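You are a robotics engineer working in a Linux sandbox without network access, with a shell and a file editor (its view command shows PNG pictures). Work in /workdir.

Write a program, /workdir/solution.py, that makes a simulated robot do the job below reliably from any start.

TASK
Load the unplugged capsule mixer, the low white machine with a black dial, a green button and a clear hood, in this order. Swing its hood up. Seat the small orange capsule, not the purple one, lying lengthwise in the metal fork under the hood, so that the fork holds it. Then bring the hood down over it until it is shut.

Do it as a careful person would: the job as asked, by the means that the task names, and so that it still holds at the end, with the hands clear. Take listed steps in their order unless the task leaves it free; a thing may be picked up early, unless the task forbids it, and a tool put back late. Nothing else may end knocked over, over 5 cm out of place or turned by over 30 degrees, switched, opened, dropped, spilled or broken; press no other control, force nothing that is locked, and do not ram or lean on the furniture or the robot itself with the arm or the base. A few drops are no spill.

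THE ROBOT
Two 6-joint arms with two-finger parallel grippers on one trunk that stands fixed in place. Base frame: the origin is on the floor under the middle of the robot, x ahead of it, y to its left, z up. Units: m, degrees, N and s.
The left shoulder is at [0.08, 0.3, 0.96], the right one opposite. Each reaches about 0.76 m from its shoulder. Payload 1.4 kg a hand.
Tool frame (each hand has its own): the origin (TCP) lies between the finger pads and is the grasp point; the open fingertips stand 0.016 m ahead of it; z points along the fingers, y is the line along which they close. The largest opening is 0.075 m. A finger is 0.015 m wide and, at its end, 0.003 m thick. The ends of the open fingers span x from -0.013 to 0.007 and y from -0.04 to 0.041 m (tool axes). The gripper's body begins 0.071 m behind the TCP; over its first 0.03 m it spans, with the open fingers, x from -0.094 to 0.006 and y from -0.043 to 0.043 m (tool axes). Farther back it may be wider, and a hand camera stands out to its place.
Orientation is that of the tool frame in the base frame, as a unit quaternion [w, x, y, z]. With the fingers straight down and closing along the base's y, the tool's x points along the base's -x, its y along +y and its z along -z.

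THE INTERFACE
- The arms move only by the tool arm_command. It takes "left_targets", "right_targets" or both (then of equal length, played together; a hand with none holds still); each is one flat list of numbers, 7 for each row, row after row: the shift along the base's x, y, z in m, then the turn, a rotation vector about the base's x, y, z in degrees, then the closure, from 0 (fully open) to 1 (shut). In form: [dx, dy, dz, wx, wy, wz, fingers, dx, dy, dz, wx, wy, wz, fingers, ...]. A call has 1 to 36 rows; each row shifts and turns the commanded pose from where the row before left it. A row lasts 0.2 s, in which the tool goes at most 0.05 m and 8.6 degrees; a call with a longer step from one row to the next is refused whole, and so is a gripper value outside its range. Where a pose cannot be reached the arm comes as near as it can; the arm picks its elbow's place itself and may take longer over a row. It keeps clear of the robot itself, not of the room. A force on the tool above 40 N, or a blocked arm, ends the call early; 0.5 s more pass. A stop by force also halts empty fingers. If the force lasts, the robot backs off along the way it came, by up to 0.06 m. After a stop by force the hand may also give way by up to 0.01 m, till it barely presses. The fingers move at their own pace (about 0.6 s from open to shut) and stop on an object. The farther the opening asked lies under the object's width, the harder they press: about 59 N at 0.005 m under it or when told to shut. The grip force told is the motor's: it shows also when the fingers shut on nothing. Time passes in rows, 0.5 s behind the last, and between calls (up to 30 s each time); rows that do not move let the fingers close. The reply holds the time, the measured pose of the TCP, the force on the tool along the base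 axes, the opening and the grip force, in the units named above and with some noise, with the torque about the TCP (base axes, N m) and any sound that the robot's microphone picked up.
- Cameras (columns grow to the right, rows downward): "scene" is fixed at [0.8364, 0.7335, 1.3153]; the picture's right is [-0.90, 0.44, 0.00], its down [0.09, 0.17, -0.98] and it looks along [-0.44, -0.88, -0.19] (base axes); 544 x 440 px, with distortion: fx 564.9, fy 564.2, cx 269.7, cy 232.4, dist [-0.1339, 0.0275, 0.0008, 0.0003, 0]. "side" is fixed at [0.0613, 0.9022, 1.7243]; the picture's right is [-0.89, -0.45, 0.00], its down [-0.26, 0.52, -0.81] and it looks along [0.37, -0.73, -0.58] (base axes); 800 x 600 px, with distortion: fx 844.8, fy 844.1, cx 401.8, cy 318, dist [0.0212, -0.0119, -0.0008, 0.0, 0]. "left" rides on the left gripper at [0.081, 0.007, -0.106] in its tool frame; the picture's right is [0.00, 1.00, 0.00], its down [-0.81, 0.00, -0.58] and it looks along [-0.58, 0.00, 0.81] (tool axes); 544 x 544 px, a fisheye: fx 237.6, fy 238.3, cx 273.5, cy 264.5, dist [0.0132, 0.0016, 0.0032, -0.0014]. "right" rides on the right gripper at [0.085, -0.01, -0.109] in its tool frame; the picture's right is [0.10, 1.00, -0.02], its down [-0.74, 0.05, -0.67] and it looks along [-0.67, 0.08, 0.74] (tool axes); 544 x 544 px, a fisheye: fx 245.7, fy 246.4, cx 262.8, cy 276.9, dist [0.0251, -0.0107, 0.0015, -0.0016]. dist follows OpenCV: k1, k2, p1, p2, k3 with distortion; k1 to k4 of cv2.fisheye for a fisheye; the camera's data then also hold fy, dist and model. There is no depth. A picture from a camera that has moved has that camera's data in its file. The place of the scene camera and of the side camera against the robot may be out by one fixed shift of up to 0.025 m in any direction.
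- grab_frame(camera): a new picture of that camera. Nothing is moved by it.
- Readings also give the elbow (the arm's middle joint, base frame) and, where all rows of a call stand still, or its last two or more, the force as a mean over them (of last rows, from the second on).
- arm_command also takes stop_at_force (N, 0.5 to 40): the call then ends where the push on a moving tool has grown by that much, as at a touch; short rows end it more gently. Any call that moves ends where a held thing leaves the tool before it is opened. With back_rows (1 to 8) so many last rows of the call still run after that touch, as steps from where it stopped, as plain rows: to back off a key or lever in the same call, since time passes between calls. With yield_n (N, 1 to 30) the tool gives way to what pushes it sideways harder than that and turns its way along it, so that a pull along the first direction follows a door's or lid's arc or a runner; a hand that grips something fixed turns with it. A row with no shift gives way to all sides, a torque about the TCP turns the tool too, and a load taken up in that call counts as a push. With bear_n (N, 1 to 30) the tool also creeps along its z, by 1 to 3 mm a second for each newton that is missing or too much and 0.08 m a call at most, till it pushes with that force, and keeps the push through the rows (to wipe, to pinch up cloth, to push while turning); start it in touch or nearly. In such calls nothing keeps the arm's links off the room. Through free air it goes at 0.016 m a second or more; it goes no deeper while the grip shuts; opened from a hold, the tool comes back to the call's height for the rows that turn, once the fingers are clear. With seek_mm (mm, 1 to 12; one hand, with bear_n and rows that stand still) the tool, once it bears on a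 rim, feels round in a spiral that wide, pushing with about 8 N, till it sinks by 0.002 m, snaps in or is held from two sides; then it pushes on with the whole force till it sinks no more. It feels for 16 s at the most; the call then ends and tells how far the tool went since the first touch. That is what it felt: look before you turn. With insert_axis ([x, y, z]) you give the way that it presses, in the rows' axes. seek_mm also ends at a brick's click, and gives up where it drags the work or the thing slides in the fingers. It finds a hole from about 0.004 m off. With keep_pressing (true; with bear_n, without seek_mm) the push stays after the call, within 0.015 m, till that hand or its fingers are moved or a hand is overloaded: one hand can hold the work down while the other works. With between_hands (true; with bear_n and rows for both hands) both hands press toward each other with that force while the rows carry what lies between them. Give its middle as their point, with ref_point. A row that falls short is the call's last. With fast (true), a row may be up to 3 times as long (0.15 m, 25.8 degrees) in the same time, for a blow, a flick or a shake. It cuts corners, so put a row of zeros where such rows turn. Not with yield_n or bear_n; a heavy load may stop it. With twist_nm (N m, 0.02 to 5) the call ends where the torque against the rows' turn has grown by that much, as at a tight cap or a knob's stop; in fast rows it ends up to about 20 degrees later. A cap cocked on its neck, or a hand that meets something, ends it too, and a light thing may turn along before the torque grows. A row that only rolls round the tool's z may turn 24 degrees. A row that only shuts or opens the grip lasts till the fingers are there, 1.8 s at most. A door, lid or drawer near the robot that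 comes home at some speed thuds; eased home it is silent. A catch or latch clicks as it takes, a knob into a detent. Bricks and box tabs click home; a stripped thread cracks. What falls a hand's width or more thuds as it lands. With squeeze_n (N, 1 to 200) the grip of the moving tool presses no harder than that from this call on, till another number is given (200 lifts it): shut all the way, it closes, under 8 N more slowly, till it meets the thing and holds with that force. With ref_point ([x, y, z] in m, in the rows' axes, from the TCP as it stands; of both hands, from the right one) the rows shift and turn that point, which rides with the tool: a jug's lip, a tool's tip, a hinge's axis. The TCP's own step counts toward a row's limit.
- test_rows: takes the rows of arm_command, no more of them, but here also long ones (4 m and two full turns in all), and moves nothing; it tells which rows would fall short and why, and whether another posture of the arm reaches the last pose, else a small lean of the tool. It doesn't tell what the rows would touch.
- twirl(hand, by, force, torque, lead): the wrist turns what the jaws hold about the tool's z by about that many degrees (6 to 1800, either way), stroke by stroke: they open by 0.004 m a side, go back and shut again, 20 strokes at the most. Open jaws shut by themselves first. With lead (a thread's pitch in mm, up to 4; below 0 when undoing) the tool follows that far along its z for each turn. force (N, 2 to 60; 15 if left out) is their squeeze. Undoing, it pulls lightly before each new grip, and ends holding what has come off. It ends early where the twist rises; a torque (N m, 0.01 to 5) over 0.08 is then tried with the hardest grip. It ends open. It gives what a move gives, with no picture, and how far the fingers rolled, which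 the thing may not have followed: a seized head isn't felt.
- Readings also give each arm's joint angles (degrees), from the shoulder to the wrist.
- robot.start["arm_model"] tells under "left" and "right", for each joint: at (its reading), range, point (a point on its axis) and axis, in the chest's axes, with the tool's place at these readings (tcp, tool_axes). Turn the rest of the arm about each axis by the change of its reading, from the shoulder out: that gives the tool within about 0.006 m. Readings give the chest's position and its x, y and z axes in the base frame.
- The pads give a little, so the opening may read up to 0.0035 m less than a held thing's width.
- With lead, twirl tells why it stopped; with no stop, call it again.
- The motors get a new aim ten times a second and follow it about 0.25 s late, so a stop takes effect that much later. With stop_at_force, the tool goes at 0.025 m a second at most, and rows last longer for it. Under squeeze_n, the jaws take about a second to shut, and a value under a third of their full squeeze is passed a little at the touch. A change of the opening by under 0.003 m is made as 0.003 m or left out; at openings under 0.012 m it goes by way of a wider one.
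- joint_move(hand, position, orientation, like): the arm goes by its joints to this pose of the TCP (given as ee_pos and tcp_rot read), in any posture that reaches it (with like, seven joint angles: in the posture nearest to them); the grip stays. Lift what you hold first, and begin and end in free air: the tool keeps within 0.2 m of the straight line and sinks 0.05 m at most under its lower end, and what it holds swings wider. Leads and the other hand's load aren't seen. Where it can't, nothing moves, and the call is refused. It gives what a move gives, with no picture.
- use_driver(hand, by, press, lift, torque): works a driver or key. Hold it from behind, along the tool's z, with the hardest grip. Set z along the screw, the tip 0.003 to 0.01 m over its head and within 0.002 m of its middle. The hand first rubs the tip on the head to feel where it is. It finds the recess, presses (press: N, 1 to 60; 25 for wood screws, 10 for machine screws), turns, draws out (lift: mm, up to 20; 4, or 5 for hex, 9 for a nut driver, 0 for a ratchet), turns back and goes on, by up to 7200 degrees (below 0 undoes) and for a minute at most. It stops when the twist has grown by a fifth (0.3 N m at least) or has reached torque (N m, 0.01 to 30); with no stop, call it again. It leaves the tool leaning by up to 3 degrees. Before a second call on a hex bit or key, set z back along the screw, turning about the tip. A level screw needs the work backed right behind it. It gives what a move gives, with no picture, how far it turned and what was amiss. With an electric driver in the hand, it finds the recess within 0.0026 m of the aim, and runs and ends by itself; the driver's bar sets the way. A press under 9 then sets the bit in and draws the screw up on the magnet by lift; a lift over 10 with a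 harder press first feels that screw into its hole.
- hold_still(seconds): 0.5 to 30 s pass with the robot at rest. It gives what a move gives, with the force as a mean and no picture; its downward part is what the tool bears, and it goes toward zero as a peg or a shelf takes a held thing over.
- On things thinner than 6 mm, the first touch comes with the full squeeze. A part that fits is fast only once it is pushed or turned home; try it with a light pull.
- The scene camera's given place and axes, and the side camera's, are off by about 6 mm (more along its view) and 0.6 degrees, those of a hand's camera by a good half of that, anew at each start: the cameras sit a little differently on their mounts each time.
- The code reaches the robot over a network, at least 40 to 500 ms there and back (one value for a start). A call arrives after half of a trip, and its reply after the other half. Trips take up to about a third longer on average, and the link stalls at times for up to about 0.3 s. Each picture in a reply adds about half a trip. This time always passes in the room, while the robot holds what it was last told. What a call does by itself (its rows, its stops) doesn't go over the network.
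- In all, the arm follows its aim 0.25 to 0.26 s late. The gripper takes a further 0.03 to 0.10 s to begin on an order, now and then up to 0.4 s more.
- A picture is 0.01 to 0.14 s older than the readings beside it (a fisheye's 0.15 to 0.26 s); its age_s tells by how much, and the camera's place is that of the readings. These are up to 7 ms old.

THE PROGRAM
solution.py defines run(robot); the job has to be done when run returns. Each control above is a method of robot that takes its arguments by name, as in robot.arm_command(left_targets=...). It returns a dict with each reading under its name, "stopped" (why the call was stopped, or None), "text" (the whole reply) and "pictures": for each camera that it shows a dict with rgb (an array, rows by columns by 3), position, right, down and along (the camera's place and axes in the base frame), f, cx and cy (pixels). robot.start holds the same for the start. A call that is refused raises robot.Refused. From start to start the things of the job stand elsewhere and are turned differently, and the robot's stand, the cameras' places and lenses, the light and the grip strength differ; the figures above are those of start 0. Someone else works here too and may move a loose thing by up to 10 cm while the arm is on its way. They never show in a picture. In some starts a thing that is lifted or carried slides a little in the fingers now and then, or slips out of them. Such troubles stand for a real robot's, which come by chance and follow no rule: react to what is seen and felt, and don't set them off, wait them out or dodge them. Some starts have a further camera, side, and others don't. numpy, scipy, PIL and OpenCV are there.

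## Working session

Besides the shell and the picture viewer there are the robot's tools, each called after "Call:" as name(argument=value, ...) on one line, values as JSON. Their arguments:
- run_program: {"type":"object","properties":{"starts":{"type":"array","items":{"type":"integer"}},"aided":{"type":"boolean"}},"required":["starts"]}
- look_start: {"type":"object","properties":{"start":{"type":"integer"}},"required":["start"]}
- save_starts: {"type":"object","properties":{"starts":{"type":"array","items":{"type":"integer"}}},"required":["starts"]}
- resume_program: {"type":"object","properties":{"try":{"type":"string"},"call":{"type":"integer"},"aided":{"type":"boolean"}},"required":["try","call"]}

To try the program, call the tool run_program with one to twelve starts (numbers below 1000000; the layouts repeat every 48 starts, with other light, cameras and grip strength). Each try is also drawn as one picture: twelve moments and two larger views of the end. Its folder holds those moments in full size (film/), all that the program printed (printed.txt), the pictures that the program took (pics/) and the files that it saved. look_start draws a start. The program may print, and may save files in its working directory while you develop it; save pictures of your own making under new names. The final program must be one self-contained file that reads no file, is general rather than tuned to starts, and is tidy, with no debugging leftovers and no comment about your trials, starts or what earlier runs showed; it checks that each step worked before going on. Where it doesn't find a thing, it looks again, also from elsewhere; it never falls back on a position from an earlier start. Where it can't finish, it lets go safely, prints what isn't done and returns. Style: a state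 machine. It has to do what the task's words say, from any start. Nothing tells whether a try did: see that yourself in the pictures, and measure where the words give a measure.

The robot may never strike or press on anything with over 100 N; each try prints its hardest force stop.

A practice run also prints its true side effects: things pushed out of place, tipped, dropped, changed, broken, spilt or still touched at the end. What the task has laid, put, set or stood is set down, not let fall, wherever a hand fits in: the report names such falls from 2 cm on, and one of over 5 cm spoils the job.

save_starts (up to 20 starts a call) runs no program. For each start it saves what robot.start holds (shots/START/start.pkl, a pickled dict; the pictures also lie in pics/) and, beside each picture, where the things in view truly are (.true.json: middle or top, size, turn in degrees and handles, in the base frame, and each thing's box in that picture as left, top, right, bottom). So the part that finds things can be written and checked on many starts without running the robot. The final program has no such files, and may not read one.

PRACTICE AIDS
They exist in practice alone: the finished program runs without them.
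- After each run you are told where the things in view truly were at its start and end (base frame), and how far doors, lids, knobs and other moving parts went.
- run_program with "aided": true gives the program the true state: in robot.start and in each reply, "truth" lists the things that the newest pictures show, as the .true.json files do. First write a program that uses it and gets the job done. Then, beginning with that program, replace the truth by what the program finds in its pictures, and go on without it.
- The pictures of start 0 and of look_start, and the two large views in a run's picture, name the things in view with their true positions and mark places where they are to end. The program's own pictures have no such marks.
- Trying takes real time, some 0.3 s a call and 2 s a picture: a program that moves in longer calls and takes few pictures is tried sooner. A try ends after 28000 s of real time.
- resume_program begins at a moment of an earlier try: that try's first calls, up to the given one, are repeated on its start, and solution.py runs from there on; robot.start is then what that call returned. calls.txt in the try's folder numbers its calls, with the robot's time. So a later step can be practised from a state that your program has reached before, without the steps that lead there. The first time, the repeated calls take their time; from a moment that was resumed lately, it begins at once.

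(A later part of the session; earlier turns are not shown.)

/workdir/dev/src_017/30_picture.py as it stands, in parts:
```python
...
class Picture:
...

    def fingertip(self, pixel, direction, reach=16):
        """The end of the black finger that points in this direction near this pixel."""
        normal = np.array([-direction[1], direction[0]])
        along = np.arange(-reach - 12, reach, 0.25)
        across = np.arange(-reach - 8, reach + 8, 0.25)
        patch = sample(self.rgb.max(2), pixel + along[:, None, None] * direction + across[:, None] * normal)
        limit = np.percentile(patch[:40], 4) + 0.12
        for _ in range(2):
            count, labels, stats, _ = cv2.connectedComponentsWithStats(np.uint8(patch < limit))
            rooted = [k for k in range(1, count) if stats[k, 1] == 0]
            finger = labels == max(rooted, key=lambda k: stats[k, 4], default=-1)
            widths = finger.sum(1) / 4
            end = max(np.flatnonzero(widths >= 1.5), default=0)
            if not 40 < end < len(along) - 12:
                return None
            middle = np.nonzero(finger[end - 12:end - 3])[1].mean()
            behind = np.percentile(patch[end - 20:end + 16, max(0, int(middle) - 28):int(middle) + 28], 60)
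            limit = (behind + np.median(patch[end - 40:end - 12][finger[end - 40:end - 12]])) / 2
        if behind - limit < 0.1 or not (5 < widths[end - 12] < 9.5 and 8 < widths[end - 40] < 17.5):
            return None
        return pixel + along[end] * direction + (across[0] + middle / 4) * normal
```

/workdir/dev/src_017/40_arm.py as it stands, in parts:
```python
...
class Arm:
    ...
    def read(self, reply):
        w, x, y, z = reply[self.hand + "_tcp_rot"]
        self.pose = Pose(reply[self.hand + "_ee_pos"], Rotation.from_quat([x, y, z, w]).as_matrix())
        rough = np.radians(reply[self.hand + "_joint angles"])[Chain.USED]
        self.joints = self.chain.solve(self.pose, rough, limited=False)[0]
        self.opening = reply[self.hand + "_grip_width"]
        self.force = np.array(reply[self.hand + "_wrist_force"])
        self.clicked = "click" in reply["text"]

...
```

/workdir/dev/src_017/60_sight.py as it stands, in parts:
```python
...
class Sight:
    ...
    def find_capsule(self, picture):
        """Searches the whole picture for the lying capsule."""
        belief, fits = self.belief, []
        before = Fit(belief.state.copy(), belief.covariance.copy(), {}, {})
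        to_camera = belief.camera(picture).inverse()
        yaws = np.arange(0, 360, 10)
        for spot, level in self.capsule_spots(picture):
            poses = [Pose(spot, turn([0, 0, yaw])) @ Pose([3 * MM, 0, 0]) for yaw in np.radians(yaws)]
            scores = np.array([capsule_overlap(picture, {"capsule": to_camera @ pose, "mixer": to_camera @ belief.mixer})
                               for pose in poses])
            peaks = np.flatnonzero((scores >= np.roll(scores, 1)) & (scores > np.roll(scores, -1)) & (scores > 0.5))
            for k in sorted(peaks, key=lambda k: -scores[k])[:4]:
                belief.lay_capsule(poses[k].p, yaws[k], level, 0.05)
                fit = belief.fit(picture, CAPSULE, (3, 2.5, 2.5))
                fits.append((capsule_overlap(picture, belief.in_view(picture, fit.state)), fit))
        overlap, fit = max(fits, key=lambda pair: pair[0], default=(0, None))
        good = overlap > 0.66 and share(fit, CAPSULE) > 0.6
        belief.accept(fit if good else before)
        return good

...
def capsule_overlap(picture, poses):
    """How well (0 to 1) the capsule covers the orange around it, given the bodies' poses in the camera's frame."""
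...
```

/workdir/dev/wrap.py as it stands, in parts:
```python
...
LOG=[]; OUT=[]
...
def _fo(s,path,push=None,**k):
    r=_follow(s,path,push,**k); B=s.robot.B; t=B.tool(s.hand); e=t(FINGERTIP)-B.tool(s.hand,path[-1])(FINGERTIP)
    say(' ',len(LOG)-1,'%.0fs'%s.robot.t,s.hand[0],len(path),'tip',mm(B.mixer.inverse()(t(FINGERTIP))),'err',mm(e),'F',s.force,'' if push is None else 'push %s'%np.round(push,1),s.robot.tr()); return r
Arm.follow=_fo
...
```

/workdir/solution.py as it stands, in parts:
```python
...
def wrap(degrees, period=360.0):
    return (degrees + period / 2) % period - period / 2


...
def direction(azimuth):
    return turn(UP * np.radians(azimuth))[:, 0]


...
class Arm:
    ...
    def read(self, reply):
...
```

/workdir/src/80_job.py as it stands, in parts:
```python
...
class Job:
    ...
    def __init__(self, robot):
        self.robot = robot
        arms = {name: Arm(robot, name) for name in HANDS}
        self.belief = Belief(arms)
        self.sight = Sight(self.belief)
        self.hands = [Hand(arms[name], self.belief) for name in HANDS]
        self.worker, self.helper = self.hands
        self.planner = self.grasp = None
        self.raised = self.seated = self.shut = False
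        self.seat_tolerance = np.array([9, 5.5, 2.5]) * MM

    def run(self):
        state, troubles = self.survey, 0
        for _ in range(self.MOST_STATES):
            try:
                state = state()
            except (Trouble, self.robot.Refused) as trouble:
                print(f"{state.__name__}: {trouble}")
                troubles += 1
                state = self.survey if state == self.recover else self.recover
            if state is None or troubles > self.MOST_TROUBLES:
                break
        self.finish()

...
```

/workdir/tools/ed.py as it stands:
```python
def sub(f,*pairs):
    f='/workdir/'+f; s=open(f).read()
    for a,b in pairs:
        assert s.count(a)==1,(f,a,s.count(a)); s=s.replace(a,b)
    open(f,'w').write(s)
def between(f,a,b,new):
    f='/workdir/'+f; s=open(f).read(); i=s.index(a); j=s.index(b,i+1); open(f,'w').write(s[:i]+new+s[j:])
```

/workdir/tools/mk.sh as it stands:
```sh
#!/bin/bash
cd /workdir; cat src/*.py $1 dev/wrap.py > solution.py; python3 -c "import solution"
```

```bash
cd /workdir && python3 - <<'EOF'
import sys; sys.path.insert(0,'tools')
from ed import *
sub('src/60_sight.py',('''            scores = np.array([capsule_overlap(picture, {"capsule": to_camera @ pose, "mixer": to_camera @ belief.mixer})
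                               for pose in poses])
''','''            views = [{"capsule": to_camera @ pose, "mixer": to_camera @ belief.mixer} for pose in poses]
            scores = np.array([capsule_overlap(picture, view) for view in views])
'''))
sub('src/30_picture.py',('def fingertip(self, pixel, direction, reach=16):','def fingertip(self, pixel, way, reach=16):'),
('points in this direction near','points this way near'),
('np.array([-direction[1], direction[0]])','np.array([-way[1], way[0]])'),
('along[:, None, None] * direction +','along[:, None, None] * way +'),
('along[end] * direction +','along[end] * way +'))
sub('src/80_job.py',('''        self.robot = robot
        arms''','''        self.mishaps = (Trouble, robot.Refused, ValueError, cv2.error)
        arms'''),
('''            except (Trouble, self.robot.Refused) as trouble:
                print(f"{state''','''            except self.mishaps as trouble:
                print(f"{state'''),
('''            except (Trouble, self.robot.Refused) as trouble:
                print(f"finish''','''            except self.mishaps as trouble:
                print(f"finish'''))
EOF
python3 -c "import numpy as np; print(issubclass(np.linalg.LinAlgError,ValueError))"
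cat src/*.py > solution.py; python3 -m pyflakes solution.py; python3 -m pycodestyle --max-line-length=120 solution.py | head
python3 - <<'EOF'
import ast,re,collections
s=open('/workdir/solution.py').read(); t=ast.parse(s)
names=[n.name for n in ast.walk(t) if isinstance(n,(ast.FunctionDef,ast.ClassDef))]
names+=[n.id for n in ast.walk(t) if isinstance(n,ast.Name) and isinstance(n.ctx,ast.Store) and n.id.isupper()]
print('unused',[n for n in set(names) if len(re.findall(r'\b'+n+r'\b',s))<2])
st={n.attr for n in ast.walk(t) if isinstance(n,ast.Attribute) and isinstance(n.ctx,ast.Store)}; ld={n.attr for n in ast.walk(t) if isinstance(n,ast.Attribute) and isinstance(n.ctx,ast.Load)}
print('attrs',st-ld)
for f in ast.walk(t):
    if isinstance(f,ast.FunctionDef):
        a={n.id for n in ast.walk(f) if isinstance(n,ast.Name) and isinstance(n.ctx,ast.Store)}|{x.arg for x in f.args.args}
        b={n.id for n in ast.walk(f) if isinstance(n,ast.Name) and isinstance(n.ctx,ast.Load)}
        if a-b-{'_','self'}: print(f.name,a-b-{'_','self'})
EOF
for d in runs/01[4-8]_start*; do grep 'find_mixer True' $d/out.txt | tail -1 | awk '{printf "%s ",$NF}'; done; echo; for d in runs/01[4-8]_start*; do grep -c '== lower' $d/out.txt | tr '\n' ' '; done
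```

```text
True
unused ['__matmul__', '__call__']
attrs {'force'}
contact {'capsule'}
-0.2 88.1 -0.1 0.0 0.0 84.1 80.7 88.3 0.1 -0.0 78.0 -0.0 -0.1 -0.0 -0.1 -0.1 -0.2 -0.0 0.1 0.1 -0.1 -0.2 0.1 -0.1 -0.1 0.1 -0.1 -0.1 0.0 -0.0 0.0 -0.2 85.3 -0.1 88.7 0.0 0.0 85.4 
1 0 1 1 1 0 0 0 1 1 0 1 1 1 1 1 1 1 1 1 1 1 1 1 1 1 1 1 1 1 1 1 0 1 0 1 1 0 
python3.13: No module named pyflakes
python3.13: No module named pycodestyle
```

```bash
cd /workdir && python3 - <<'EOF'
import sys; sys.path.insert(0,'tools')
from ed import *
sub('src/40_arm.py',('''        self.force = np.array(reply[self.hand + "_wrist_force"])
''',''))
sub('dev/wrap.py',("'F',s.force,","'F',np.array(LOG[-1][1].get(s.hand+'_wrist_force')),"))
EOF
cat src/*.py > solution.py && python3 -c "import solution" && grep -nE "truth|open\(|pickle|print\(" solution.py; md5sum solution.py; wc -l solution.py
```

```text
1185:                print(f"{state.__name__}: {trouble}")
1198:                print(f"finish: {trouble}")
1201:        print("Not done: " + ", ".join(undone) + "." if undone else "The capsule is seated and the hood is shut.")
9c276843de18109c28f22dff76befd03  solution.py
1550 solution.py
```

Call:
run_program(starts=[131,180,229,278,327,376,426,477,526,575,577,626])

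```text
start 131: the program ran to its end; ended at 166 s after 117 calls; force stops 0; side effects: none; picture: runs/019_start131/film.png
truly, at the start (base frame, m): mixer hood middle [0.607, 0.081, 0.993], turned to -0.0 degrees (shut 0.0, open 100.0); cement capsule middle [0.528, -0.131, 0.867], turned 43.0 degrees; mixer fork inside top [0.606, 0.081, 0.967], turned -89.0 degrees; mixer time dial middle [0.493, 0.132, 0.906], turned to 0.0 degrees (shut 0.0, open 140.0); cement capsule middle [0.643, -0.33, 0.867], turned -89.0 degrees; composite syringe middle [0.682, 0.365, 0.868], turned -89.0 degrees; root canal top drawer middle [0.644, 0.262, 0.726], slid to 0.0 (shut 0.0, open 0.36); brace top drawer middle [0.653, -0.303, 0.726], slid to -0.0 (shut 0.0, open 0.36); mixer start button middle [0.504, 0.02, 0.906], slid to -0.0 (shut 0.0, open 0.003); capsule mixer middle [0.605, 0.081, 0.91], turned -89.0 degrees; mixer fork middle [0.61, 0.082, 0.968], slid to 0.0 (shut -0.005, open 0.005); dappen dish middle [0.723, -0.337, 0.874], turned -89.0 degrees; root canal third drawer middle [0.644, 0.262, 0.588], slid to 0.0 (shut 0.0, open 0.36); brace third drawer middle [0.653, -0.303, 0.588], slid to 0.0 (shut 0.0, open 0.36); control vial middle [0.793, 0.315, 0.89], turned -89.0 degrees; rinse cup middle [0.795, -0.405, 0.901], turned -89.0 degrees
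truly, at the end (base frame, m): mixer hood middle [0.607, 0.081, 0.993], turned to -0.0 degrees (shut 0.0, open 100.0); cement capsule middle [0.609, 0.079, 0.975], turned 91.0 degrees; mixer fork inside top [0.607, 0.081, 0.967], turned -89.0 degrees; mixer time dial middle [0.494, 0.131, 0.906], turned to 0.0 degrees (shut 0.0, open 140.0); mixer fork middle [0.61, 0.081, 0.968], slid to -0.0 (shut -0.005, open 0.005); cement capsule middle [0.643, -0.33, 0.867], turned -89.0 degrees; mixer start button middle [0.504, 0.019, 0.906], slid to -0.0 (shut 0.0, open 0.003); capsule mixer middle [0.606, 0.081, 0.91], turned -89.0 degrees; composite syringe middle [0.682, 0.365, 0.868], turned -89.0 degrees; dappen dish middle [0.723, -0.337, 0.874], turned -89.0 degrees
truly, parts that move: mixer hood turns from 0 (shut) to 100 (open) degrees: -0 at the start, -0 to 90.1 on the way, -0 at the end; mixer time dial turns from 0 (shut) to 140 (open) degrees: 0 at the start, 0 to 0 on the way, 0 at the end; root canal top drawer slides from 0 (shut) to 360 (open) mm: 0 at the start, 0 to 0 on the way, 0 at the end; brace top drawer slides from 0 (shut) to 360 (open) mm: -0 at the start, -0 to -0 on the way, -0 at the end; mixer start button slides from 0 (shut) to 3 (open) mm: -0 at the start, -0 to -0 on the way, -0 at the end; mixer fork slides from -5 (shut) to 5 (open) mm: 0 at the start, 0 to 0.1 on the way, -0 at the end; root canal third drawer slides from 0 (shut) to 360 (open) mm: 0 at the start, 0 to 0 on the way, 0 at the end; brace third drawer slides from 0 (shut) to 360 (open) mm: 0 at the start, 0 to 0 on the way, 0 at the end
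The capsule is seated and the hood is shut.

start 180: the program ran to its end; ended at 203 s after 134 calls; force stops 0; side effects: none; picture: runs/019_start180/film.png
truly, at the start (base frame, m): mixer hood middle [0.62, 0.122, 0.991], turned to -0.0 degrees (shut 0.0, open 100.0); cement capsule middle [0.56, -0.146, 0.865], turned 169.0 degrees; mixer fork inside top [0.619, 0.122, 0.965], turned -94.0 degrees; mixer time dial middle [0.511, 0.181, 0.904], turned to 0.0 degrees (shut 0.0, open 140.0); mixer start button middle [0.512, 0.069, 0.904], slid to -0.0 (shut 0.0, open 0.003); brace top drawer middle [0.635, -0.265, 0.724], slid to -0.0 (shut 0.0, open 0.36); capsule mixer middle [0.618, 0.122, 0.908], turned -94.0 degrees; cement capsule middle [0.634, -0.115, 0.865], turned -94.0 degrees; mixer fork middle [0.623, 0.122, 0.966], slid to 0.0 (shut -0.005, open 0.005); dappen dish middle [0.703, -0.304, 0.872], turned -94.0 degrees; root canal top drawer middle [0.671, 0.299, 0.724], slid to 0.0 (shut 0.0, open 0.36); composite syringe middle [0.717, 0.398, 0.866], turned -94.0 degrees; rinse cup middle [0.768, -0.379, 0.899], turned -94.0 degrees; brace third drawer middle [0.635, -0.265, 0.586], slid to 0.0 (shut 0.0, open 0.36); rinse cup middle [0.741, -0.487, 0.899], turned -94.0 degrees; composite test block middle [0.798, -0.23, 0.866], turned -89.0 degrees
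truly, at the end (base frame, m): mixer hood middle [0.62, 0.122, 0.991], turned to -0.0 degrees (shut 0.0, open 100.0); cement capsule middle [0.621, 0.12, 0.973], turned -94.0 degrees; mixer fork inside top [0.62, 0.122, 0.965], turned -94.0 degrees; mixer time dial middle [0.511, 0.181, 0.904], turned to 0.0 degrees (shut 0.0, open 140.0); mixer fork middle [0.623, 0.122, 0.966], slid to 0.0 (shut -0.005, open 0.005); mixer start button middle [0.512, 0.069, 0.904], slid to -0.0 (shut 0.0, open 0.003); capsule mixer middle [0.619, 0.122, 0.908], turned -94.0 degrees; cement capsule middle [0.634, -0.115, 0.865], turned -94.0 degrees; dappen dish middle [0.703, -0.304, 0.872], turned -94.0 degrees; composite syringe middle [0.717, 0.398, 0.866], turned -94.0 degrees
truly, parts that move: mixer hood turns from 0 (shut) to 100 (open) degrees: -0 at the start, -0 to 89.1 on the way, -0 at the end; mixer time dial turns from 0 (shut) to 140 (open) degrees: 0 at the start, 0 to 0 on the way, 0 at the end; mixer start button slides from 0 (shut) to 3 (open) mm: -0 at the start, -0 to -0 on the way, -0 at the end; brace top drawer slides from 0 (shut) to 360 (open) mm: -0 at the start, -0 to -0 on the way, -0 at the end; mixer fork slides from -5 (shut) to 5 (open) mm: 0 at the start, 0 to 0.2 on the way, 0 at the end; root canal top drawer slides from 0 (shut) to 360 (open) mm: 0 at the start, 0 to 0 on the way, 0 at the end; brace third drawer slides from 0 (shut) to 360 (open) mm: 0 at the start, 0 to 0 on the way, 0 at the end; spore incubator power switch turns from -25 (shut) to 25 (open) degrees: -25 at the start, -25 to -25 on the way, -25 at the end
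The capsule is seated and the hood is shut.

start 229: the program ran to its end; ended at 204 s after 120 calls; force stops 0; side effects: none; picture: runs/019_start229/film.png
truly, at the start (base frame, m): mixer hood middle [0.605, 0.16, 0.997], turned to -0.0 degrees (shut 0.0, open 100.0); cement capsule middle [0.554, -0.027, 0.871], turned 91.0 degrees; mixer fork inside top [0.604, 0.16, 0.971], turned -88.0 degrees; cement capsule middle [0.546, -0.163, 0.871], turned -88.0 degrees; mixer start button middle [0.503, 0.096, 0.91], slid to -0.0 (shut 0.0, open 0.003); capsule mixer middle [0.603, 0.16, 0.914], turned -88.0 degrees; mixer fork middle [0.608, 0.16, 0.972], slid to 0.0 (shut -0.005, open 0.005); root canal top drawer middle [0.638, 0.342, 0.73], slid to 0.0 (shut 0.0, open 0.36); composite syringe middle [0.674, 0.445, 0.872], turned -88.0 degrees; brace top drawer middle [0.659, -0.223, 0.73], slid to -0.0 (shut 0.0, open 0.36); dappen dish middle [0.729, -0.256, 0.878], turned -88.0 degrees; root canal third drawer middle [0.638, 0.342, 0.592], slid to 0.0 (shut 0.0, open 0.36); brace third drawer middle [0.659, -0.223, 0.592], slid to 0.0 (shut 0.0, open 0.36); capsule mixer cord middle [0.783, 0.201, 0.887]; control vial middle [0.786, 0.397, 0.892], turned -88.0 degrees; rinse cup middle [0.802, -0.323, 0.905], turned -88.0 degrees
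truly, at the end (base frame, m): mixer hood middle [0.605, 0.16, 0.997], turned to -0.0 degrees (shut 0.0, open 100.0); cement capsule middle [0.607, 0.158, 0.979], turned 92.0 degrees; mixer fork inside top [0.604, 0.16, 0.971], turned -88.0 degrees; mixer time dial middle [0.49, 0.208, 0.91], turned to 0.0 degrees (shut 0.0, open 140.0); mixer fork middle [0.608, 0.16, 0.972], slid to 0.0 (shut -0.005, open 0.005); mixer start button middle [0.503, 0.097, 0.91], slid to -0.0 (shut 0.0, open 0.003); cement capsule middle [0.546, -0.163, 0.871], turned -88.0 degrees; capsule mixer middle [0.603, 0.16, 0.914], turned -88.0 degrees; composite syringe middle [0.674, 0.445, 0.872], turned -88.0 degrees; dappen dish middle [0.729, -0.256, 0.878], turned -88.0 degrees
truly, parts that move: mixer hood turns from 0 (shut) to 100 (open) degrees: -0 at the start, -0 to 90 on the way, -0 at the end; mixer start button slides from 0 (shut) to 3 (open) mm: -0 at the start, -0 to -0 on the way, -0 at the end; mixer fork slides from -5 (shut) to 5 (open) mm: 0 at the start, -0.1 to 0.2 on the way, 0 at the end; root canal top drawer slides from 0 (shut) to 360 (open) mm: 0 at the start, 0 to 0 on the way, 0 at the end; brace top drawer slides from 0 (shut) to 360 (open) mm: -0 at the start, -0 to -0 on the way, -0 at the end; root canal third drawer slides from 0 (shut) to 360 (open) mm: 0 at the start, 0 to 0 on the way, 0 at the end; brace third drawer slides from 0 (shut) to 360 (open) mm: 0 at the start, 0 to 0 on the way, 0 at the end; mixer time dial turns from 0 (shut) to 140 (open) degrees: 0 at the start, 0 to 0 on the way, 0 at the end
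The capsule is seated and the hood is shut.

start 278: the program ran to its end; ended at 282 s after 164 calls; force stops 0; side effects: none; picture: runs/019_start278/film.png
truly, at the start (base frame, m): mixer hood middle [0.634, 0.135, 0.99], turned to -0.0 degrees (shut 0.0, open 100.0); cement capsule middle [0.681, -0.281, 0.864], turned -26.0 degrees; mixer fork inside top [0.633, 0.135, 0.964], turned -90.0 degrees; mixer time dial middle [0.521, 0.186, 0.903], turned to 0.0 degrees (shut 0.0, open 140.0); mixer start button middle [0.53, 0.074, 0.903], slid to -0.0 (shut 0.0, open 0.003); cement capsule middle [0.665, -0.351, 0.864], turned -90.0 degrees; capsule mixer middle [0.632, 0.135, 0.907], turned -90.0 degrees; mixer fork middle [0.637, 0.135, 0.965], slid to 0.0 (shut -0.005, open 0.005); root canal top drawer middle [0.673, 0.315, 0.723], slid to 0.0 (shut 0.0, open 0.36); brace top drawer middle [0.675, -0.25, 0.723], slid to -0.0 (shut 0.0, open 0.36); composite syringe middle [0.712, 0.417, 0.865], turned -90.0 degrees; dappen dish middle [0.745, -0.285, 0.871], turned -90.0 degrees; root canal third drawer middle [0.673, 0.315, 0.585], slid to 0.0 (shut 0.0, open 0.36); brace third drawer middle [0.675, -0.25, 0.585], slid to 0.0 (shut 0.0, open 0.36); rinse cup middle [0.815, -0.355, 0.898], turned -90.0 degrees; control vial middle [0.822, 0.365, 0.887], turned -90.0 degrees
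truly, at the end (base frame, m): mixer hood middle [0.634, 0.135, 0.99], turned to -0.0 degrees (shut 0.0, open 100.0); cement capsule middle [0.636, 0.133, 0.972], turned 91.0 degrees; mixer fork inside top [0.633, 0.135, 0.964], turned -90.0 degrees; mixer time dial middle [0.521, 0.186, 0.903], turned to 0.0 degrees (shut 0.0, open 140.0); mixer fork middle [0.637, 0.135, 0.965], slid to 0.0 (shut -0.005, open 0.005); mixer start button middle [0.53, 0.074, 0.903], slid to -0.0 (shut 0.0, open 0.003); capsule mixer middle [0.632, 0.135, 0.907], turned -90.0 degrees; cement capsule middle [0.665, -0.351, 0.864], turned -90.0 degrees; composite syringe middle [0.712, 0.417, 0.865], turned -90.0 degrees; dappen dish middle [0.745, -0.285, 0.871], turned -90.0 degrees
truly, parts that move: mixer hood turns from 0 (shut) to 100 (open) degrees: -0 at the start, -0 to 90.1 on the way, -0 at the end; mixer time dial turns from 0 (shut) to 140 (open) degrees: 0 at the start, 0 to 0 on the way, 0 at the end; mixer start button slides from 0 (shut) to 3 (open) mm: -0 at the start, -0 to -0 on the way, -0 at the end; mixer fork slides from -5 (shut) to 5 (open) mm: 0 at the start, -0.1 to 0.1 on the way, 0 at the end; root canal top drawer slides from 0 (shut) to 360 (open) mm: 0 at the start, 0 to 0 on the way, 0 at the end; brace top drawer slides from 0 (shut) to 360 (open) mm: -0 at the start, -0 to -0 on the way, -0 at the end; root canal third drawer slides from 0 (shut) to 360 (open) mm: 0 at the start, 0 to 0 on the way, 0 at the end; brace third drawer slides from 0 (shut) to 360 (open) mm: 0 at the start, 0 to 0 on the way, 0 at the end
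The capsule is seated and the hood is shut.

start 327: the program ran to its end; ended at 260 s after 152 calls; force stops 0; side effects: none; picture: runs/019_start327/film.png
truly, at the start (base frame, m): mixer hood middle [0.616, 0.074, 0.986], turned to -0.0 degrees (shut 0.0, open 100.0); cement capsule middle [0.631, -0.069, 0.86], turned -6.0 degrees; mixer fork inside top [0.615, 0.074, 0.96], turned -95.0 degrees; mixer time dial middle [0.508, 0.135, 0.899], turned to 0.0 degrees (shut 0.0, open 140.0); brace top drawer middle [0.622, -0.313, 0.719], slid to -0.0 (shut 0.0, open 0.36); mixer start button middle [0.506, 0.023, 0.899], slid to -0.0 (shut 0.0, open 0.003); dappen dish middle [0.688, -0.354, 0.867], turned -95.0 degrees; capsule mixer middle [0.614, 0.074, 0.904], turned -95.0 degrees; cement capsule middle [0.711, -0.256, 0.86], turned -95.0 degrees; root canal top drawer middle [0.671, 0.25, 0.719], slid to 0.0 (shut 0.0, open 0.36); mixer fork middle [0.618, 0.073, 0.961], slid to 0.0 (shut -0.005, open 0.005); composite syringe middle [0.719, 0.348, 0.861], turned -95.0 degrees; rinse cup middle [0.752, -0.43, 0.894], turned -95.0 degrees; brace third drawer middle [0.622, -0.313, 0.581], slid to 0.0 (shut 0.0, open 0.36); composite test block middle [0.785, -0.282, 0.861], turned -90.0 degrees; rinse cup middle [0.723, -0.538, 0.894], turned -95.0 degrees
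truly, at the end (base frame, m): mixer hood middle [0.616, 0.074, 0.986], turned to -0.0 degrees (shut 0.0, open 100.0); cement capsule middle [0.618, 0.074, 0.968], turned 85.0 degrees; mixer fork inside top [0.615, 0.074, 0.96], turned -95.0 degrees; mixer time dial middle [0.508, 0.135, 0.899], turned to 0.0 degrees (shut 0.0, open 140.0); mixer fork middle [0.618, 0.074, 0.961], slid to 0.0 (shut -0.005, open 0.005); mixer start button middle [0.506, 0.023, 0.899], slid to -0.0 (shut 0.0, open 0.003); capsule mixer middle [0.614, 0.074, 0.904], turned -95.0 degrees; dappen dish middle [0.688, -0.354, 0.867], turned -95.0 degrees; cement capsule middle [0.711, -0.256, 0.86], turned -95.0 degrees; composite syringe middle [0.719, 0.348, 0.861], turned -95.0 degrees
truly, parts that move: mixer hood turns from 0 (shut) to 100 (open) degrees: -0 at the start, -0 to 89.1 on the way, -0 at the end; mixer time dial turns from 0 (shut) to 140 (open) degrees: 0 at the start, 0 to 0 on the way, 0 at the end; brace top drawer slides from 0 (shut) to 360 (open) mm: -0 at the start, -0 to -0 on the way, -0 at the end; mixer start button slides from 0 (shut) to 3 (open) mm: -0 at the start, -0 to -0 on the way, -0 at the end; root canal top drawer slides from 0 (shut) to 360 (open) mm: 0 at the start, 0 to 0 on the way, 0 at the end; mixer fork slides from -5 (shut) to 5 (open) mm: 0 at the start, 0 to 0.1 on the way, 0 at the end; brace third drawer slides from 0 (shut) to 360 (open) mm: 0 at the start, 0 to 0 on the way, 0 at the end; spore incubator power switch turns from -25 (shut) to 25 (open) degrees: -25 at the start, -25 to -25 on the way, -25 at the end
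The capsule is seated and the hood is shut.

start 376: the program ran to its end; ended at 301 s after 192 calls; force stops 0; side effects: none; picture: runs/019_start376/film.png
truly, at the start (base frame, m): mixer hood middle [0.652, 0.086, 0.996], turned to -0.0 degrees (shut 0.0, open 100.0); cement capsule middle [0.566, -0.13, 0.87], turned -3.0 degrees; mixer fork inside top [0.651, 0.086, 0.97], turned -90.0 degrees; mixer time dial middle [0.539, 0.137, 0.909], turned to 0.0 degrees (shut 0.0, open 140.0); cement capsule middle [0.684, -0.302, 0.87], turned -90.0 degrees; mixer start button middle [0.548, 0.026, 0.909], slid to -0.0 (shut 0.0, open 0.003); capsule mixer middle [0.65, 0.086, 0.913], turned -90.0 degrees; root canal top drawer middle [0.69, 0.267, 0.729], slid to 0.0 (shut 0.0, open 0.36); brace top drawer middle [0.694, -0.298, 0.729], slid to -0.0 (shut 0.0, open 0.36); composite syringe middle [0.729, 0.369, 0.871], turned -90.0 degrees; mixer fork middle [0.655, 0.086, 0.971], slid to 0.0 (shut -0.005, open 0.005); dappen dish middle [0.764, -0.333, 0.877], turned -90.0 degrees; root canal third drawer middle [0.69, 0.267, 0.591], slid to 0.0 (shut 0.0, open 0.36); brace third drawer middle [0.694, -0.298, 0.591], slid to 0.0 (shut 0.0, open 0.36); control vial middle [0.84, 0.318, 0.892], turned -90.0 degrees
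truly, at the end (base frame, m): mixer hood middle [0.652, 0.086, 0.996], turned to -0.0 degrees (shut 0.0, open 100.0); cement capsule middle [0.653, 0.084, 0.978], turned 89.0 degrees; mixer fork inside top [0.651, 0.086, 0.97], turned -90.0 degrees; mixer time dial middle [0.539, 0.138, 0.909], turned to 0.0 degrees (shut 0.0, open 140.0); mixer fork middle [0.655, 0.086, 0.971], slid to 0.0 (shut -0.005, open 0.005); mixer start button middle [0.548, 0.026, 0.909], slid to -0.0 (shut 0.0, open 0.003); cement capsule middle [0.684, -0.302, 0.87], turned -90.0 degrees; capsule mixer middle [0.65, 0.086, 0.913], turned -90.0 degrees; composite syringe middle [0.729, 0.369, 0.871], turned -90.0 degrees
truly, parts that move: mixer hood turns from 0 (shut) to 100 (open) degrees: -0 at the start, -0 to 89.5 on the way, -0 at the end; mixer time dial turns from 0 (shut) to 140 (open) degrees: 0 at the start, 0 to 0 on the way, 0 at the end; mixer start button slides from 0 (shut) to 3 (open) mm: -0 at the start, -0 to -0 on the way, -0 at the end; root canal top drawer slides from 0 (shut) to 360 (open) mm: 0 at the start, 0 to 0 on the way, 0 at the end; brace top drawer slides from 0 (shut) to 360 (open) mm: -0 at the start, -0 to -0 on the way, -0 at the end; mixer fork slides from -5 (shut) to 5 (open) mm: 0 at the start, -0.1 to 0.3 on the way, 0 at the end; root canal third drawer slides from 0 (shut) to 360 (open) mm: 0 at the start, 0 to 0 on the way, 0 at the end; brace third drawer slides from 0 (shut) to 360 (open) mm: 0 at the start, 0 to 0 on the way, 0 at the end
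The capsule is seated and the hood is shut.

start 426: the program ran to its end; ended at 194 s after 125 calls; force stops 0; side effects: none; picture: runs/019_start426/film.png
truly, at the start (base frame, m): mixer hood middle [0.595, 0.175, 0.984], turned to -0.0 degrees (shut 0.0, open 100.0); cement capsule middle [0.54, -0.14, 0.859], turned 39.0 degrees; mixer fork inside top [0.594, 0.174, 0.959], turned -84.0 degrees; mixer time dial middle [0.478, 0.215, 0.898], turned to 0.0 degrees (shut 0.0, open 140.0); mixer start button middle [0.497, 0.104, 0.897], slid to -0.0 (shut 0.0, open 0.003); cement capsule middle [0.666, -0.239, 0.859], turned -84.0 degrees; capsule mixer middle [0.593, 0.174, 0.902], turned -84.0 degrees; mixer fork middle [0.598, 0.175, 0.959], slid to 0.0 (shut -0.005, open 0.005); brace top drawer middle [0.673, -0.205, 0.717], slid to -0.0 (shut 0.0, open 0.36); dappen dish middle [0.746, -0.232, 0.866], turned -84.0 degrees; root canal top drawer middle [0.616, 0.358, 0.717], slid to 0.0 (shut 0.0, open 0.36); composite syringe middle [0.646, 0.463, 0.859], turned -84.0 degrees; brace third drawer middle [0.673, -0.205, 0.579], slid to 0.0 (shut 0.0, open 0.36); rinse cup middle [0.823, -0.295, 0.892], turned -84.0 degrees; rinse cup middle [0.814, -0.406, 0.892], turned -84.0 degrees; root canal third drawer middle [0.616, 0.358, 0.579], slid to 0.0 (shut 0.0, open 0.36)
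truly, at the end (base frame, m): mixer hood middle [0.595, 0.175, 0.984], turned to -0.0 degrees (shut 0.0, open 100.0); cement capsule middle [0.595, 0.175, 0.967], turned 96.0 degrees; mixer fork inside top [0.595, 0.175, 0.959], turned -84.0 degrees; mixer time dial middle [0.478, 0.215, 0.898], turned to 0.0 degrees (shut 0.0, open 140.0); mixer fork middle [0.598, 0.175, 0.959], slid to -0.0 (shut -0.005, open 0.005); mixer start button middle [0.497, 0.104, 0.898], slid to -0.0 (shut 0.0, open 0.003); capsule mixer middle [0.594, 0.174, 0.902], turned -84.0 degrees; cement capsule middle [0.666, -0.239, 0.859], turned -84.0 degrees; composite syringe middle [0.646, 0.463, 0.859], turned -84.0 degrees; dappen dish middle [0.746, -0.232, 0.866], turned -84.0 degrees
truly, parts that move: mixer hood turns from 0 (shut) to 100 (open) degrees: -0 at the start, -0 to 90.5 on the way, -0 at the end; mixer time dial turns from 0 (shut) to 140 (open) degrees: 0 at the start, 0 to 0 on the way, 0 at the end; mixer start button slides from 0 (shut) to 3 (open) mm: -0 at the start, -0 to -0 on the way, -0 at the end; mixer fork slides from -5 (shut) to 5 (open) mm: 0 at the start, -0.2 to 0.1 on the way, -0 at the end; brace top drawer slides from 0 (shut) to 360 (open) mm: -0 at the start, -0 to -0 on the way, -0 at the end; root canal top drawer slides from 0 (shut) to 360 (open) mm: 0 at the start, 0 to 0 on the way, 0 at the end; brace third drawer slides from 0 (shut) to 360 (open) mm: 0 at the start, 0 to 0 on the way, 0 at the end; root canal third drawer slides from 0 (shut) to 360 (open) mm: 0 at the start, 0 to 0 on the way, 0 at the end
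The capsule is seated and the hood is shut.

start 477: the program ran to its end; ended at 356 s after 205 calls; force stops 0; side effects: none; picture: runs/019_start477/film.png
truly, at the start (base frame, m): mixer hood middle [0.649, 0.113, 0.995], turned to -0.0 degrees (shut 0.0, open 100.0); cement capsule middle [0.625, -0.161, 0.869], turned -159.0 degrees; mixer fork inside top [0.649, 0.113, 0.969], turned -88.0 degrees; mixer time dial middle [0.535, 0.161, 0.908], turned to 0.0 degrees (shut 0.0, open 140.0); mixer start button middle [0.547, 0.049, 0.908], slid to -0.0 (shut 0.0, open 0.003); capsule mixer middle [0.648, 0.113, 0.912], turned -88.0 degrees; mixer fork middle [0.652, 0.113, 0.97], slid to 0.0 (shut -0.005, open 0.005); root canal top drawer middle [0.683, 0.294, 0.728], slid to 0.0 (shut 0.0, open 0.36); composite syringe middle [0.719, 0.398, 0.87], turned -88.0 degrees; brace top drawer middle [0.703, -0.27, 0.728], slid to -0.0 (shut 0.0, open 0.36); cement capsule middle [0.749, -0.204, 0.869], turned -88.0 degrees; dappen dish middle [0.774, -0.303, 0.876], turned -88.0 degrees; root canal third drawer middle [0.683, 0.294, 0.59], slid to 0.0 (shut 0.0, open 0.36); brace third drawer middle [0.703, -0.27, 0.59], slid to 0.0 (shut 0.0, open 0.36); control vial middle [0.83, 0.349, 0.891], turned -88.0 degrees
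truly, at the end (base frame, m): mixer hood middle [0.65, 0.113, 0.995], turned to -0.0 degrees (shut 0.0, open 100.0); cement capsule middle [0.651, 0.112, 0.977], turned -89.0 degrees; mixer fork inside top [0.649, 0.113, 0.969], turned -88.0 degrees; mixer time dial middle [0.535, 0.161, 0.908], turned to 0.0 degrees (shut 0.0, open 140.0); mixer fork middle [0.652, 0.113, 0.97], slid to 0.0 (shut -0.005, open 0.005); mixer start button middle [0.547, 0.049, 0.908], slid to -0.0 (shut 0.0, open 0.003); capsule mixer middle [0.648, 0.113, 0.912], turned -88.0 degrees; composite syringe middle [0.719, 0.398, 0.87], turned -88.0 degrees
truly, parts that move: mixer hood turns from 0 (shut) to 100 (open) degrees: -0 at the start, -0 to 89.3 on the way, -0 at the end; mixer time dial turns from 0 (shut) to 140 (open) degrees: 0 at the start, 0 to 0 on the way, 0 at the end; mixer start button slides from 0 (shut) to 3 (open) mm: -0 at the start, -0 to -0 on the way, -0 at the end; mixer fork slides from -5 (shut) to 5 (open) mm: 0 at the start, 0 to 0.2 on the way, 0 at the end; root canal top drawer slides from 0 (shut) to 360 (open) mm: 0 at the start, 0 to 0 on the way, 0 at the end; brace top drawer slides from 0 (shut) to 360 (open) mm: -0 at the start, -0 to -0 on the way, -0 at the end; root canal third drawer slides from 0 (shut) to 360 (open) mm: 0 at the start, 0 to 0 on the way, 0 at the end; brace third drawer slides from 0 (shut) to 360 (open) mm: 0 at the start, 0 to 0 on the way, 0 at the end
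The capsule is seated and the hood is shut.

start 526: the program ran to its end; ended at 207 s after 147 calls; force stops 0; side effects: none; picture: runs/019_start526/film.png
truly, at the start (base frame, m): mixer hood middle [0.662, 0.145, 0.983], turned to -0.0 degrees (shut 0.0, open 100.0); cement capsule middle [0.576, -0.328, 0.857], turned -132.0 degrees; mixer fork inside top [0.662, 0.145, 0.957], turned -97.0 degrees; mixer time dial middle [0.556, 0.21, 0.896], turned to 0.0 degrees (shut 0.0, open 140.0); cement capsule middle [0.634, -0.341, 0.857], turned -97.0 degrees; mixer start button middle [0.551, 0.098, 0.896], slid to -0.0 (shut 0.0, open 0.003); capsule mixer middle [0.661, 0.145, 0.9], turned -97.0 degrees; brace top drawer middle [0.656, -0.242, 0.716], slid to -0.0 (shut 0.0, open 0.36); mixer fork middle [0.665, 0.145, 0.958], slid to 0.0 (shut -0.005, open 0.005); dappen dish middle [0.721, -0.285, 0.864], turned -97.0 degrees; root canal top drawer middle [0.723, 0.319, 0.716], slid to 0.0 (shut 0.0, open 0.36); rinse cup middle [0.782, -0.363, 0.89], turned -97.0 degrees; rinse cup middle [0.75, -0.47, 0.89], turned -97.0 degrees; composite syringe middle [0.774, 0.416, 0.858], turned -97.0 degrees; brace third drawer middle [0.656, -0.242, 0.577], slid to 0.0 (shut 0.0, open 0.36); composite test block middle [0.82, -0.216, 0.858], turned -92.0 degrees
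truly, at the end (base frame, m): mixer hood middle [0.662, 0.145, 0.983], turned to -0.0 degrees (shut 0.0, open 100.0); cement capsule middle [0.661, 0.145, 0.965], turned -97.0 degrees; mixer fork inside top [0.662, 0.145, 0.957], turned -97.0 degrees; mixer time dial middle [0.557, 0.21, 0.896], turned to 0.0 degrees (shut 0.0, open 140.0); mixer start button middle [0.551, 0.098, 0.896], slid to -0.0 (shut 0.0, open 0.003); mixer fork middle [0.665, 0.145, 0.958], slid to 0.0 (shut -0.005, open 0.005); cement capsule middle [0.634, -0.341, 0.857], turned -97.0 degrees; capsule mixer middle [0.661, 0.145, 0.9], turned -97.0 degrees; dappen dish middle [0.721, -0.285, 0.864], turned -97.0 degrees
truly, parts that move: mixer hood turns from 0 (shut) to 100 (open) degrees: -0 at the start, -0 to 86.3 on the way, -0 at the end; mixer time dial turns from 0 (shut) to 140 (open) degrees: 0 at the start, 0 to 0 on the way, 0 at the end; mixer start button slides from 0 (shut) to 3 (open) mm: -0 at the start, -0 to -0 on the way, -0 at the end; brace top drawer slides from 0 (shut) to 360 (open) mm: -0 at the start, -0 to -0 on the way, -0 at the end; mixer fork slides from -5 (shut) to 5 (open) mm: 0 at the start, 0 to 0.2 on the way, 0 at the end; root canal top drawer slides from 0 (shut) to 360 (open) mm: 0 at the start, 0 to 0 on the way, 0 at the end; brace third drawer slides from 0 (shut) to 360 (open) mm: 0 at the start, 0 to 0 on the way, 0 at the end; spore incubator power switch turns from -25 (shut) to 25 (open) degrees: -25 at the start, -25 to -25 on the way, -25 at the end
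The capsule is seated and the hood is shut.

start 575: the program ran to its end; ended at 241 s after 157 calls; force stops 0; side effects: none; picture: runs/019_start575/film.png
truly, at the start (base frame, m): mixer hood middle [0.636, 0.137, 0.999], turned to -0.0 degrees (shut 0.0, open 100.0); cement capsule middle [0.676, -0.204, 0.873], turned -7.0 degrees; mixer fork inside top [0.635, 0.137, 0.973], turned -88.0 degrees; mixer start button middle [0.534, 0.073, 0.912], slid to -0.0 (shut 0.0, open 0.003); capsule mixer middle [0.634, 0.137, 0.916], turned -88.0 degrees; cement capsule middle [0.685, -0.327, 0.873], turned -88.0 degrees; mixer fork middle [0.639, 0.137, 0.974], slid to 0.0 (shut -0.005, open 0.005); root canal top drawer middle [0.668, 0.319, 0.732], slid to 0.0 (shut 0.0, open 0.36); composite syringe middle [0.703, 0.422, 0.874], turned -88.0 degrees; brace top drawer middle [0.692, -0.246, 0.732], slid to -0.0 (shut 0.0, open 0.36); dappen dish middle [0.763, -0.278, 0.88], turned -88.0 degrees; root canal third drawer middle [0.668, 0.319, 0.594], slid to 0.0 (shut 0.0, open 0.36); brace third drawer middle [0.692, -0.246, 0.594], slid to 0.0 (shut 0.0, open 0.36); control vial middle [0.815, 0.375, 0.893], turned -88.0 degrees; capsule mixer cord middle [0.809, 0.165, 0.889]; rinse cup middle [0.836, -0.345, 0.907], turned -88.0 degrees
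truly, at the end (base frame, m): mixer hood middle [0.636, 0.137, 0.999], turned to -0.0 degrees (shut 0.0, open 100.0); cement capsule middle [0.637, 0.136, 0.981], turned 91.0 degrees; mixer fork inside top [0.635, 0.137, 0.973], turned -88.0 degrees; mixer time dial middle [0.521, 0.184, 0.912], turned to 0.0 degrees (shut 0.0, open 140.0); mixer fork middle [0.639, 0.137, 0.974], slid to -0.0 (shut -0.005, open 0.005); mixer start button middle [0.534, 0.073, 0.912], slid to -0.0 (shut 0.0, open 0.003); capsule mixer middle [0.634, 0.137, 0.916], turned -88.0 degrees; cement capsule middle [0.685, -0.327, 0.873], turned -88.0 degrees; composite syringe middle [0.703, 0.422, 0.874], turned -88.0 degrees; dappen dish middle [0.763, -0.278, 0.88], turned -88.0 degrees
truly, parts that move: mixer hood turns from 0 (shut) to 100 (open) degrees: -0 at the start, -0 to 89 on the way, -0 at the end; mixer start button slides from 0 (shut) to 3 (open) mm: -0 at the start, -0 to -0 on the way, -0 at the end; mixer fork slides from -5 (shut) to 5 (open) mm: 0 at the start, 0 to 0.3 on the way, -0 at the end; root canal top drawer slides from 0 (shut) to 360 (open) mm: 0 at the start, 0 to 0 on the way, 0 at the end; brace top drawer slides from 0 (shut) to 360 (open) mm: -0 at the start, -0 to -0 on the way, -0 at the end; root canal third drawer slides from 0 (shut) to 360 (open) mm: 0 at the start, 0 to 0 on the way, 0 at the end; brace third drawer slides from 0 (shut) to 360 (open) mm: 0 at the start, 0 to 0 on the way, 0 at the end; mixer time dial turns from 0 (shut) to 140 (open) degrees: 0 at the start, 0 to 0 on the way, 0 at the end
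The capsule is seated and the hood is shut.

start 577: the program ran to its end; ended at 223 s after 149 calls; force stops 0; side effects: none; picture: runs/019_start577/film.png
truly, at the start (base frame, m): mixer hood middle [0.64, 0.167, 0.992], turned to -0.0 degrees (shut 0.0, open 100.0); cement capsule middle [0.597, -0.108, 0.866], turned -6.0 degrees; mixer fork inside top [0.639, 0.167, 0.966], turned -83.0 degrees; mixer time dial middle [0.521, 0.205, 0.905], turned to 0.0 degrees (shut 0.0, open 140.0); cement capsule middle [0.523, -0.17, 0.866], turned -83.0 degrees; mixer start button middle [0.543, 0.095, 0.905], slid to -0.0 (shut 0.0, open 0.003); capsule mixer middle [0.638, 0.167, 0.909], turned -83.0 degrees; mixer fork middle [0.642, 0.167, 0.967], slid to 0.0 (shut -0.005, open 0.005); root canal top drawer middle [0.658, 0.351, 0.725], slid to 0.0 (shut 0.0, open 0.36); composite syringe middle [0.685, 0.457, 0.867], turned -83.0 degrees; brace top drawer middle [0.725, -0.21, 0.725], slid to -0.0 (shut 0.0, open 0.36); root canal third drawer middle [0.658, 0.351, 0.587], slid to 0.0 (shut 0.0, open 0.36); dappen dish middle [0.798, -0.237, 0.873], turned -83.0 degrees; capsule mixer cord middle [0.801, 0.221, 0.883]; control vial middle [0.8, 0.418, 0.887], turned -83.0 degrees; spore vial middle [0.801, 0.499, 0.887], turned -83.0 degrees
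truly, at the end (base frame, m): mixer hood middle [0.64, 0.167, 0.992], turned to -0.0 degrees (shut 0.0, open 100.0); cement capsule middle [0.642, 0.168, 0.974], turned 96.0 degrees; mixer fork inside top [0.639, 0.167, 0.966], turned -83.0 degrees; mixer time dial middle [0.521, 0.205, 0.905], turned to 0.0 degrees (shut 0.0, open 140.0); cement capsule middle [0.523, -0.17, 0.866], turned -83.0 degrees; mixer fork middle [0.642, 0.167, 0.967], slid to 0.0 (shut -0.005, open 0.005); mixer start button middle [0.543, 0.095, 0.905], slid to -0.0 (shut 0.0, open 0.003); capsule mixer middle [0.638, 0.167, 0.909], turned -83.0 degrees; composite syringe middle [0.685, 0.457, 0.867], turned -83.0 degrees
truly, parts that move: mixer hood turns from 0 (shut) to 100 (open) degrees: -0 at the start, -0 to 90.1 on the way, -0 at the end; mixer time dial turns from 0 (shut) to 140 (open) degrees: 0 at the start, 0 to 0 on the way, 0 at the end; mixer start button slides from 0 (shut) to 3 (open) mm: -0 at the start, -0 to -0 on the way, -0 at the end; mixer fork slides from -5 (shut) to 5 (open) mm: 0 at the start, -0.1 to 0.2 on the way, 0 at the end; root canal top drawer slides from 0 (shut) to 360 (open) mm: 0 at the start, 0 to 0 on the way, 0 at the end; brace top drawer slides from 0 (shut) to 360 (open) mm: -0 at the start, -0 to -0 on the way, -0 at the end; root canal third drawer slides from 0 (shut) to 360 (open) mm: 0 at the start, 0 to 0 on the way, 0 at the end; spore incubator power switch turns from -25 (shut) to 25 (open) degrees: -25 at the start, -25 to -25 on the way, -25 at the end
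The capsule is seated and the hood is shut.

start 626: the program ran to its end; ended at 264 s after 138 calls; force stops 0; side effects: none; picture: runs/019_start626/film.png
truly, at the start (base frame, m): mixer hood middle [0.634, 0.105, 1.001], turned to -0.0 degrees (shut 0.0, open 100.0); cement capsule middle [0.612, -0.176, 0.875], turned -148.0 degrees; mixer fork inside top [0.634, 0.105, 0.975], turned -90.0 degrees; mixer time dial middle [0.521, 0.157, 0.914], turned to 0.0 degrees (shut 0.0, open 140.0); mixer start button middle [0.53, 0.045, 0.914], slid to -0.0 (shut 0.0, open 0.003); cement capsule middle [0.664, -0.178, 0.875], turned -90.0 degrees; capsule mixer middle [0.633, 0.105, 0.918], turned -90.0 degrees; brace top drawer middle [0.675, -0.28, 0.733], slid to -0.0 (shut 0.0, open 0.36); root canal top drawer middle [0.673, 0.285, 0.733], slid to 0.0 (shut 0.0, open 0.36); mixer fork middle [0.637, 0.105, 0.975], slid to 0.0 (shut -0.005, open 0.005); composite syringe middle [0.713, 0.387, 0.875], turned -90.0 degrees; dappen dish middle [0.745, -0.315, 0.882], turned -90.0 degrees; brace third drawer middle [0.675, -0.28, 0.595], slid to 0.0 (shut 0.0, open 0.36); root canal third drawer middle [0.673, 0.285, 0.595], slid to 0.0 (shut 0.0, open 0.36); rinse cup middle [0.815, -0.384, 0.908], turned -90.0 degrees; control vial middle [0.823, 0.336, 0.895], turned -90.0 degrees
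truly, at the end (base frame, m): mixer hood middle [0.635, 0.105, 1.001], turned to -0.0 degrees (shut 0.0, open 100.0); cement capsule middle [0.636, 0.106, 0.983], turned -91.0 degrees; mixer fork inside top [0.634, 0.105, 0.975], turned -90.0 degrees; mixer time dial middle [0.521, 0.157, 0.914], turned to 0.0 degrees (shut 0.0, open 140.0); mixer fork middle [0.637, 0.105, 0.975], slid to 0.0 (shut -0.005, open 0.005); mixer start button middle [0.53, 0.045, 0.914], slid to -0.0 (shut 0.0, open 0.003); capsule mixer middle [0.633, 0.105, 0.918], turned -90.0 degrees; cement capsule middle [0.664, -0.178, 0.875], turned -90.0 degrees; composite syringe middle [0.713, 0.387, 0.875], turned -90.0 degrees; dappen dish middle [0.745, -0.315, 0.882], turned -90.0 degrees
truly, parts that move: mixer hood turns from 0 (shut) to 100 (open) degrees: -0 at the start, -0 to 87.6 on the way, -0 at the end; mixer time dial turns from 0 (shut) to 140 (open) degrees: 0 at the start, 0 to 0 on the way, 0 at the end; mixer start button slides from 0 (shut) to 3 (open) mm: -0 at the start, -0 to -0 on the way, -0 at the end; brace top drawer slides from 0 (shut) to 360 (open) mm: -0 at the start, -0 to -0 on the way, -0 at the end; root canal top drawer slides from 0 (shut) to 360 (open) mm: 0 at the start, 0 to 0 on the way, 0 at the end; mixer fork slides from -5 (shut) to 5 (open) mm: 0 at the start, 0 to 0.1 on the way, 0 at the end; brace third drawer slides from 0 (shut) to 360 (open) mm: 0 at the start, 0 to 0 on the way, 0 at the end; root canal third drawer slides from 0 (shut) to 360 (open) mm: 0 at the start, 0 to 0 on the way, 0 at the end
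The capsule is seated and the hood is shut.
```

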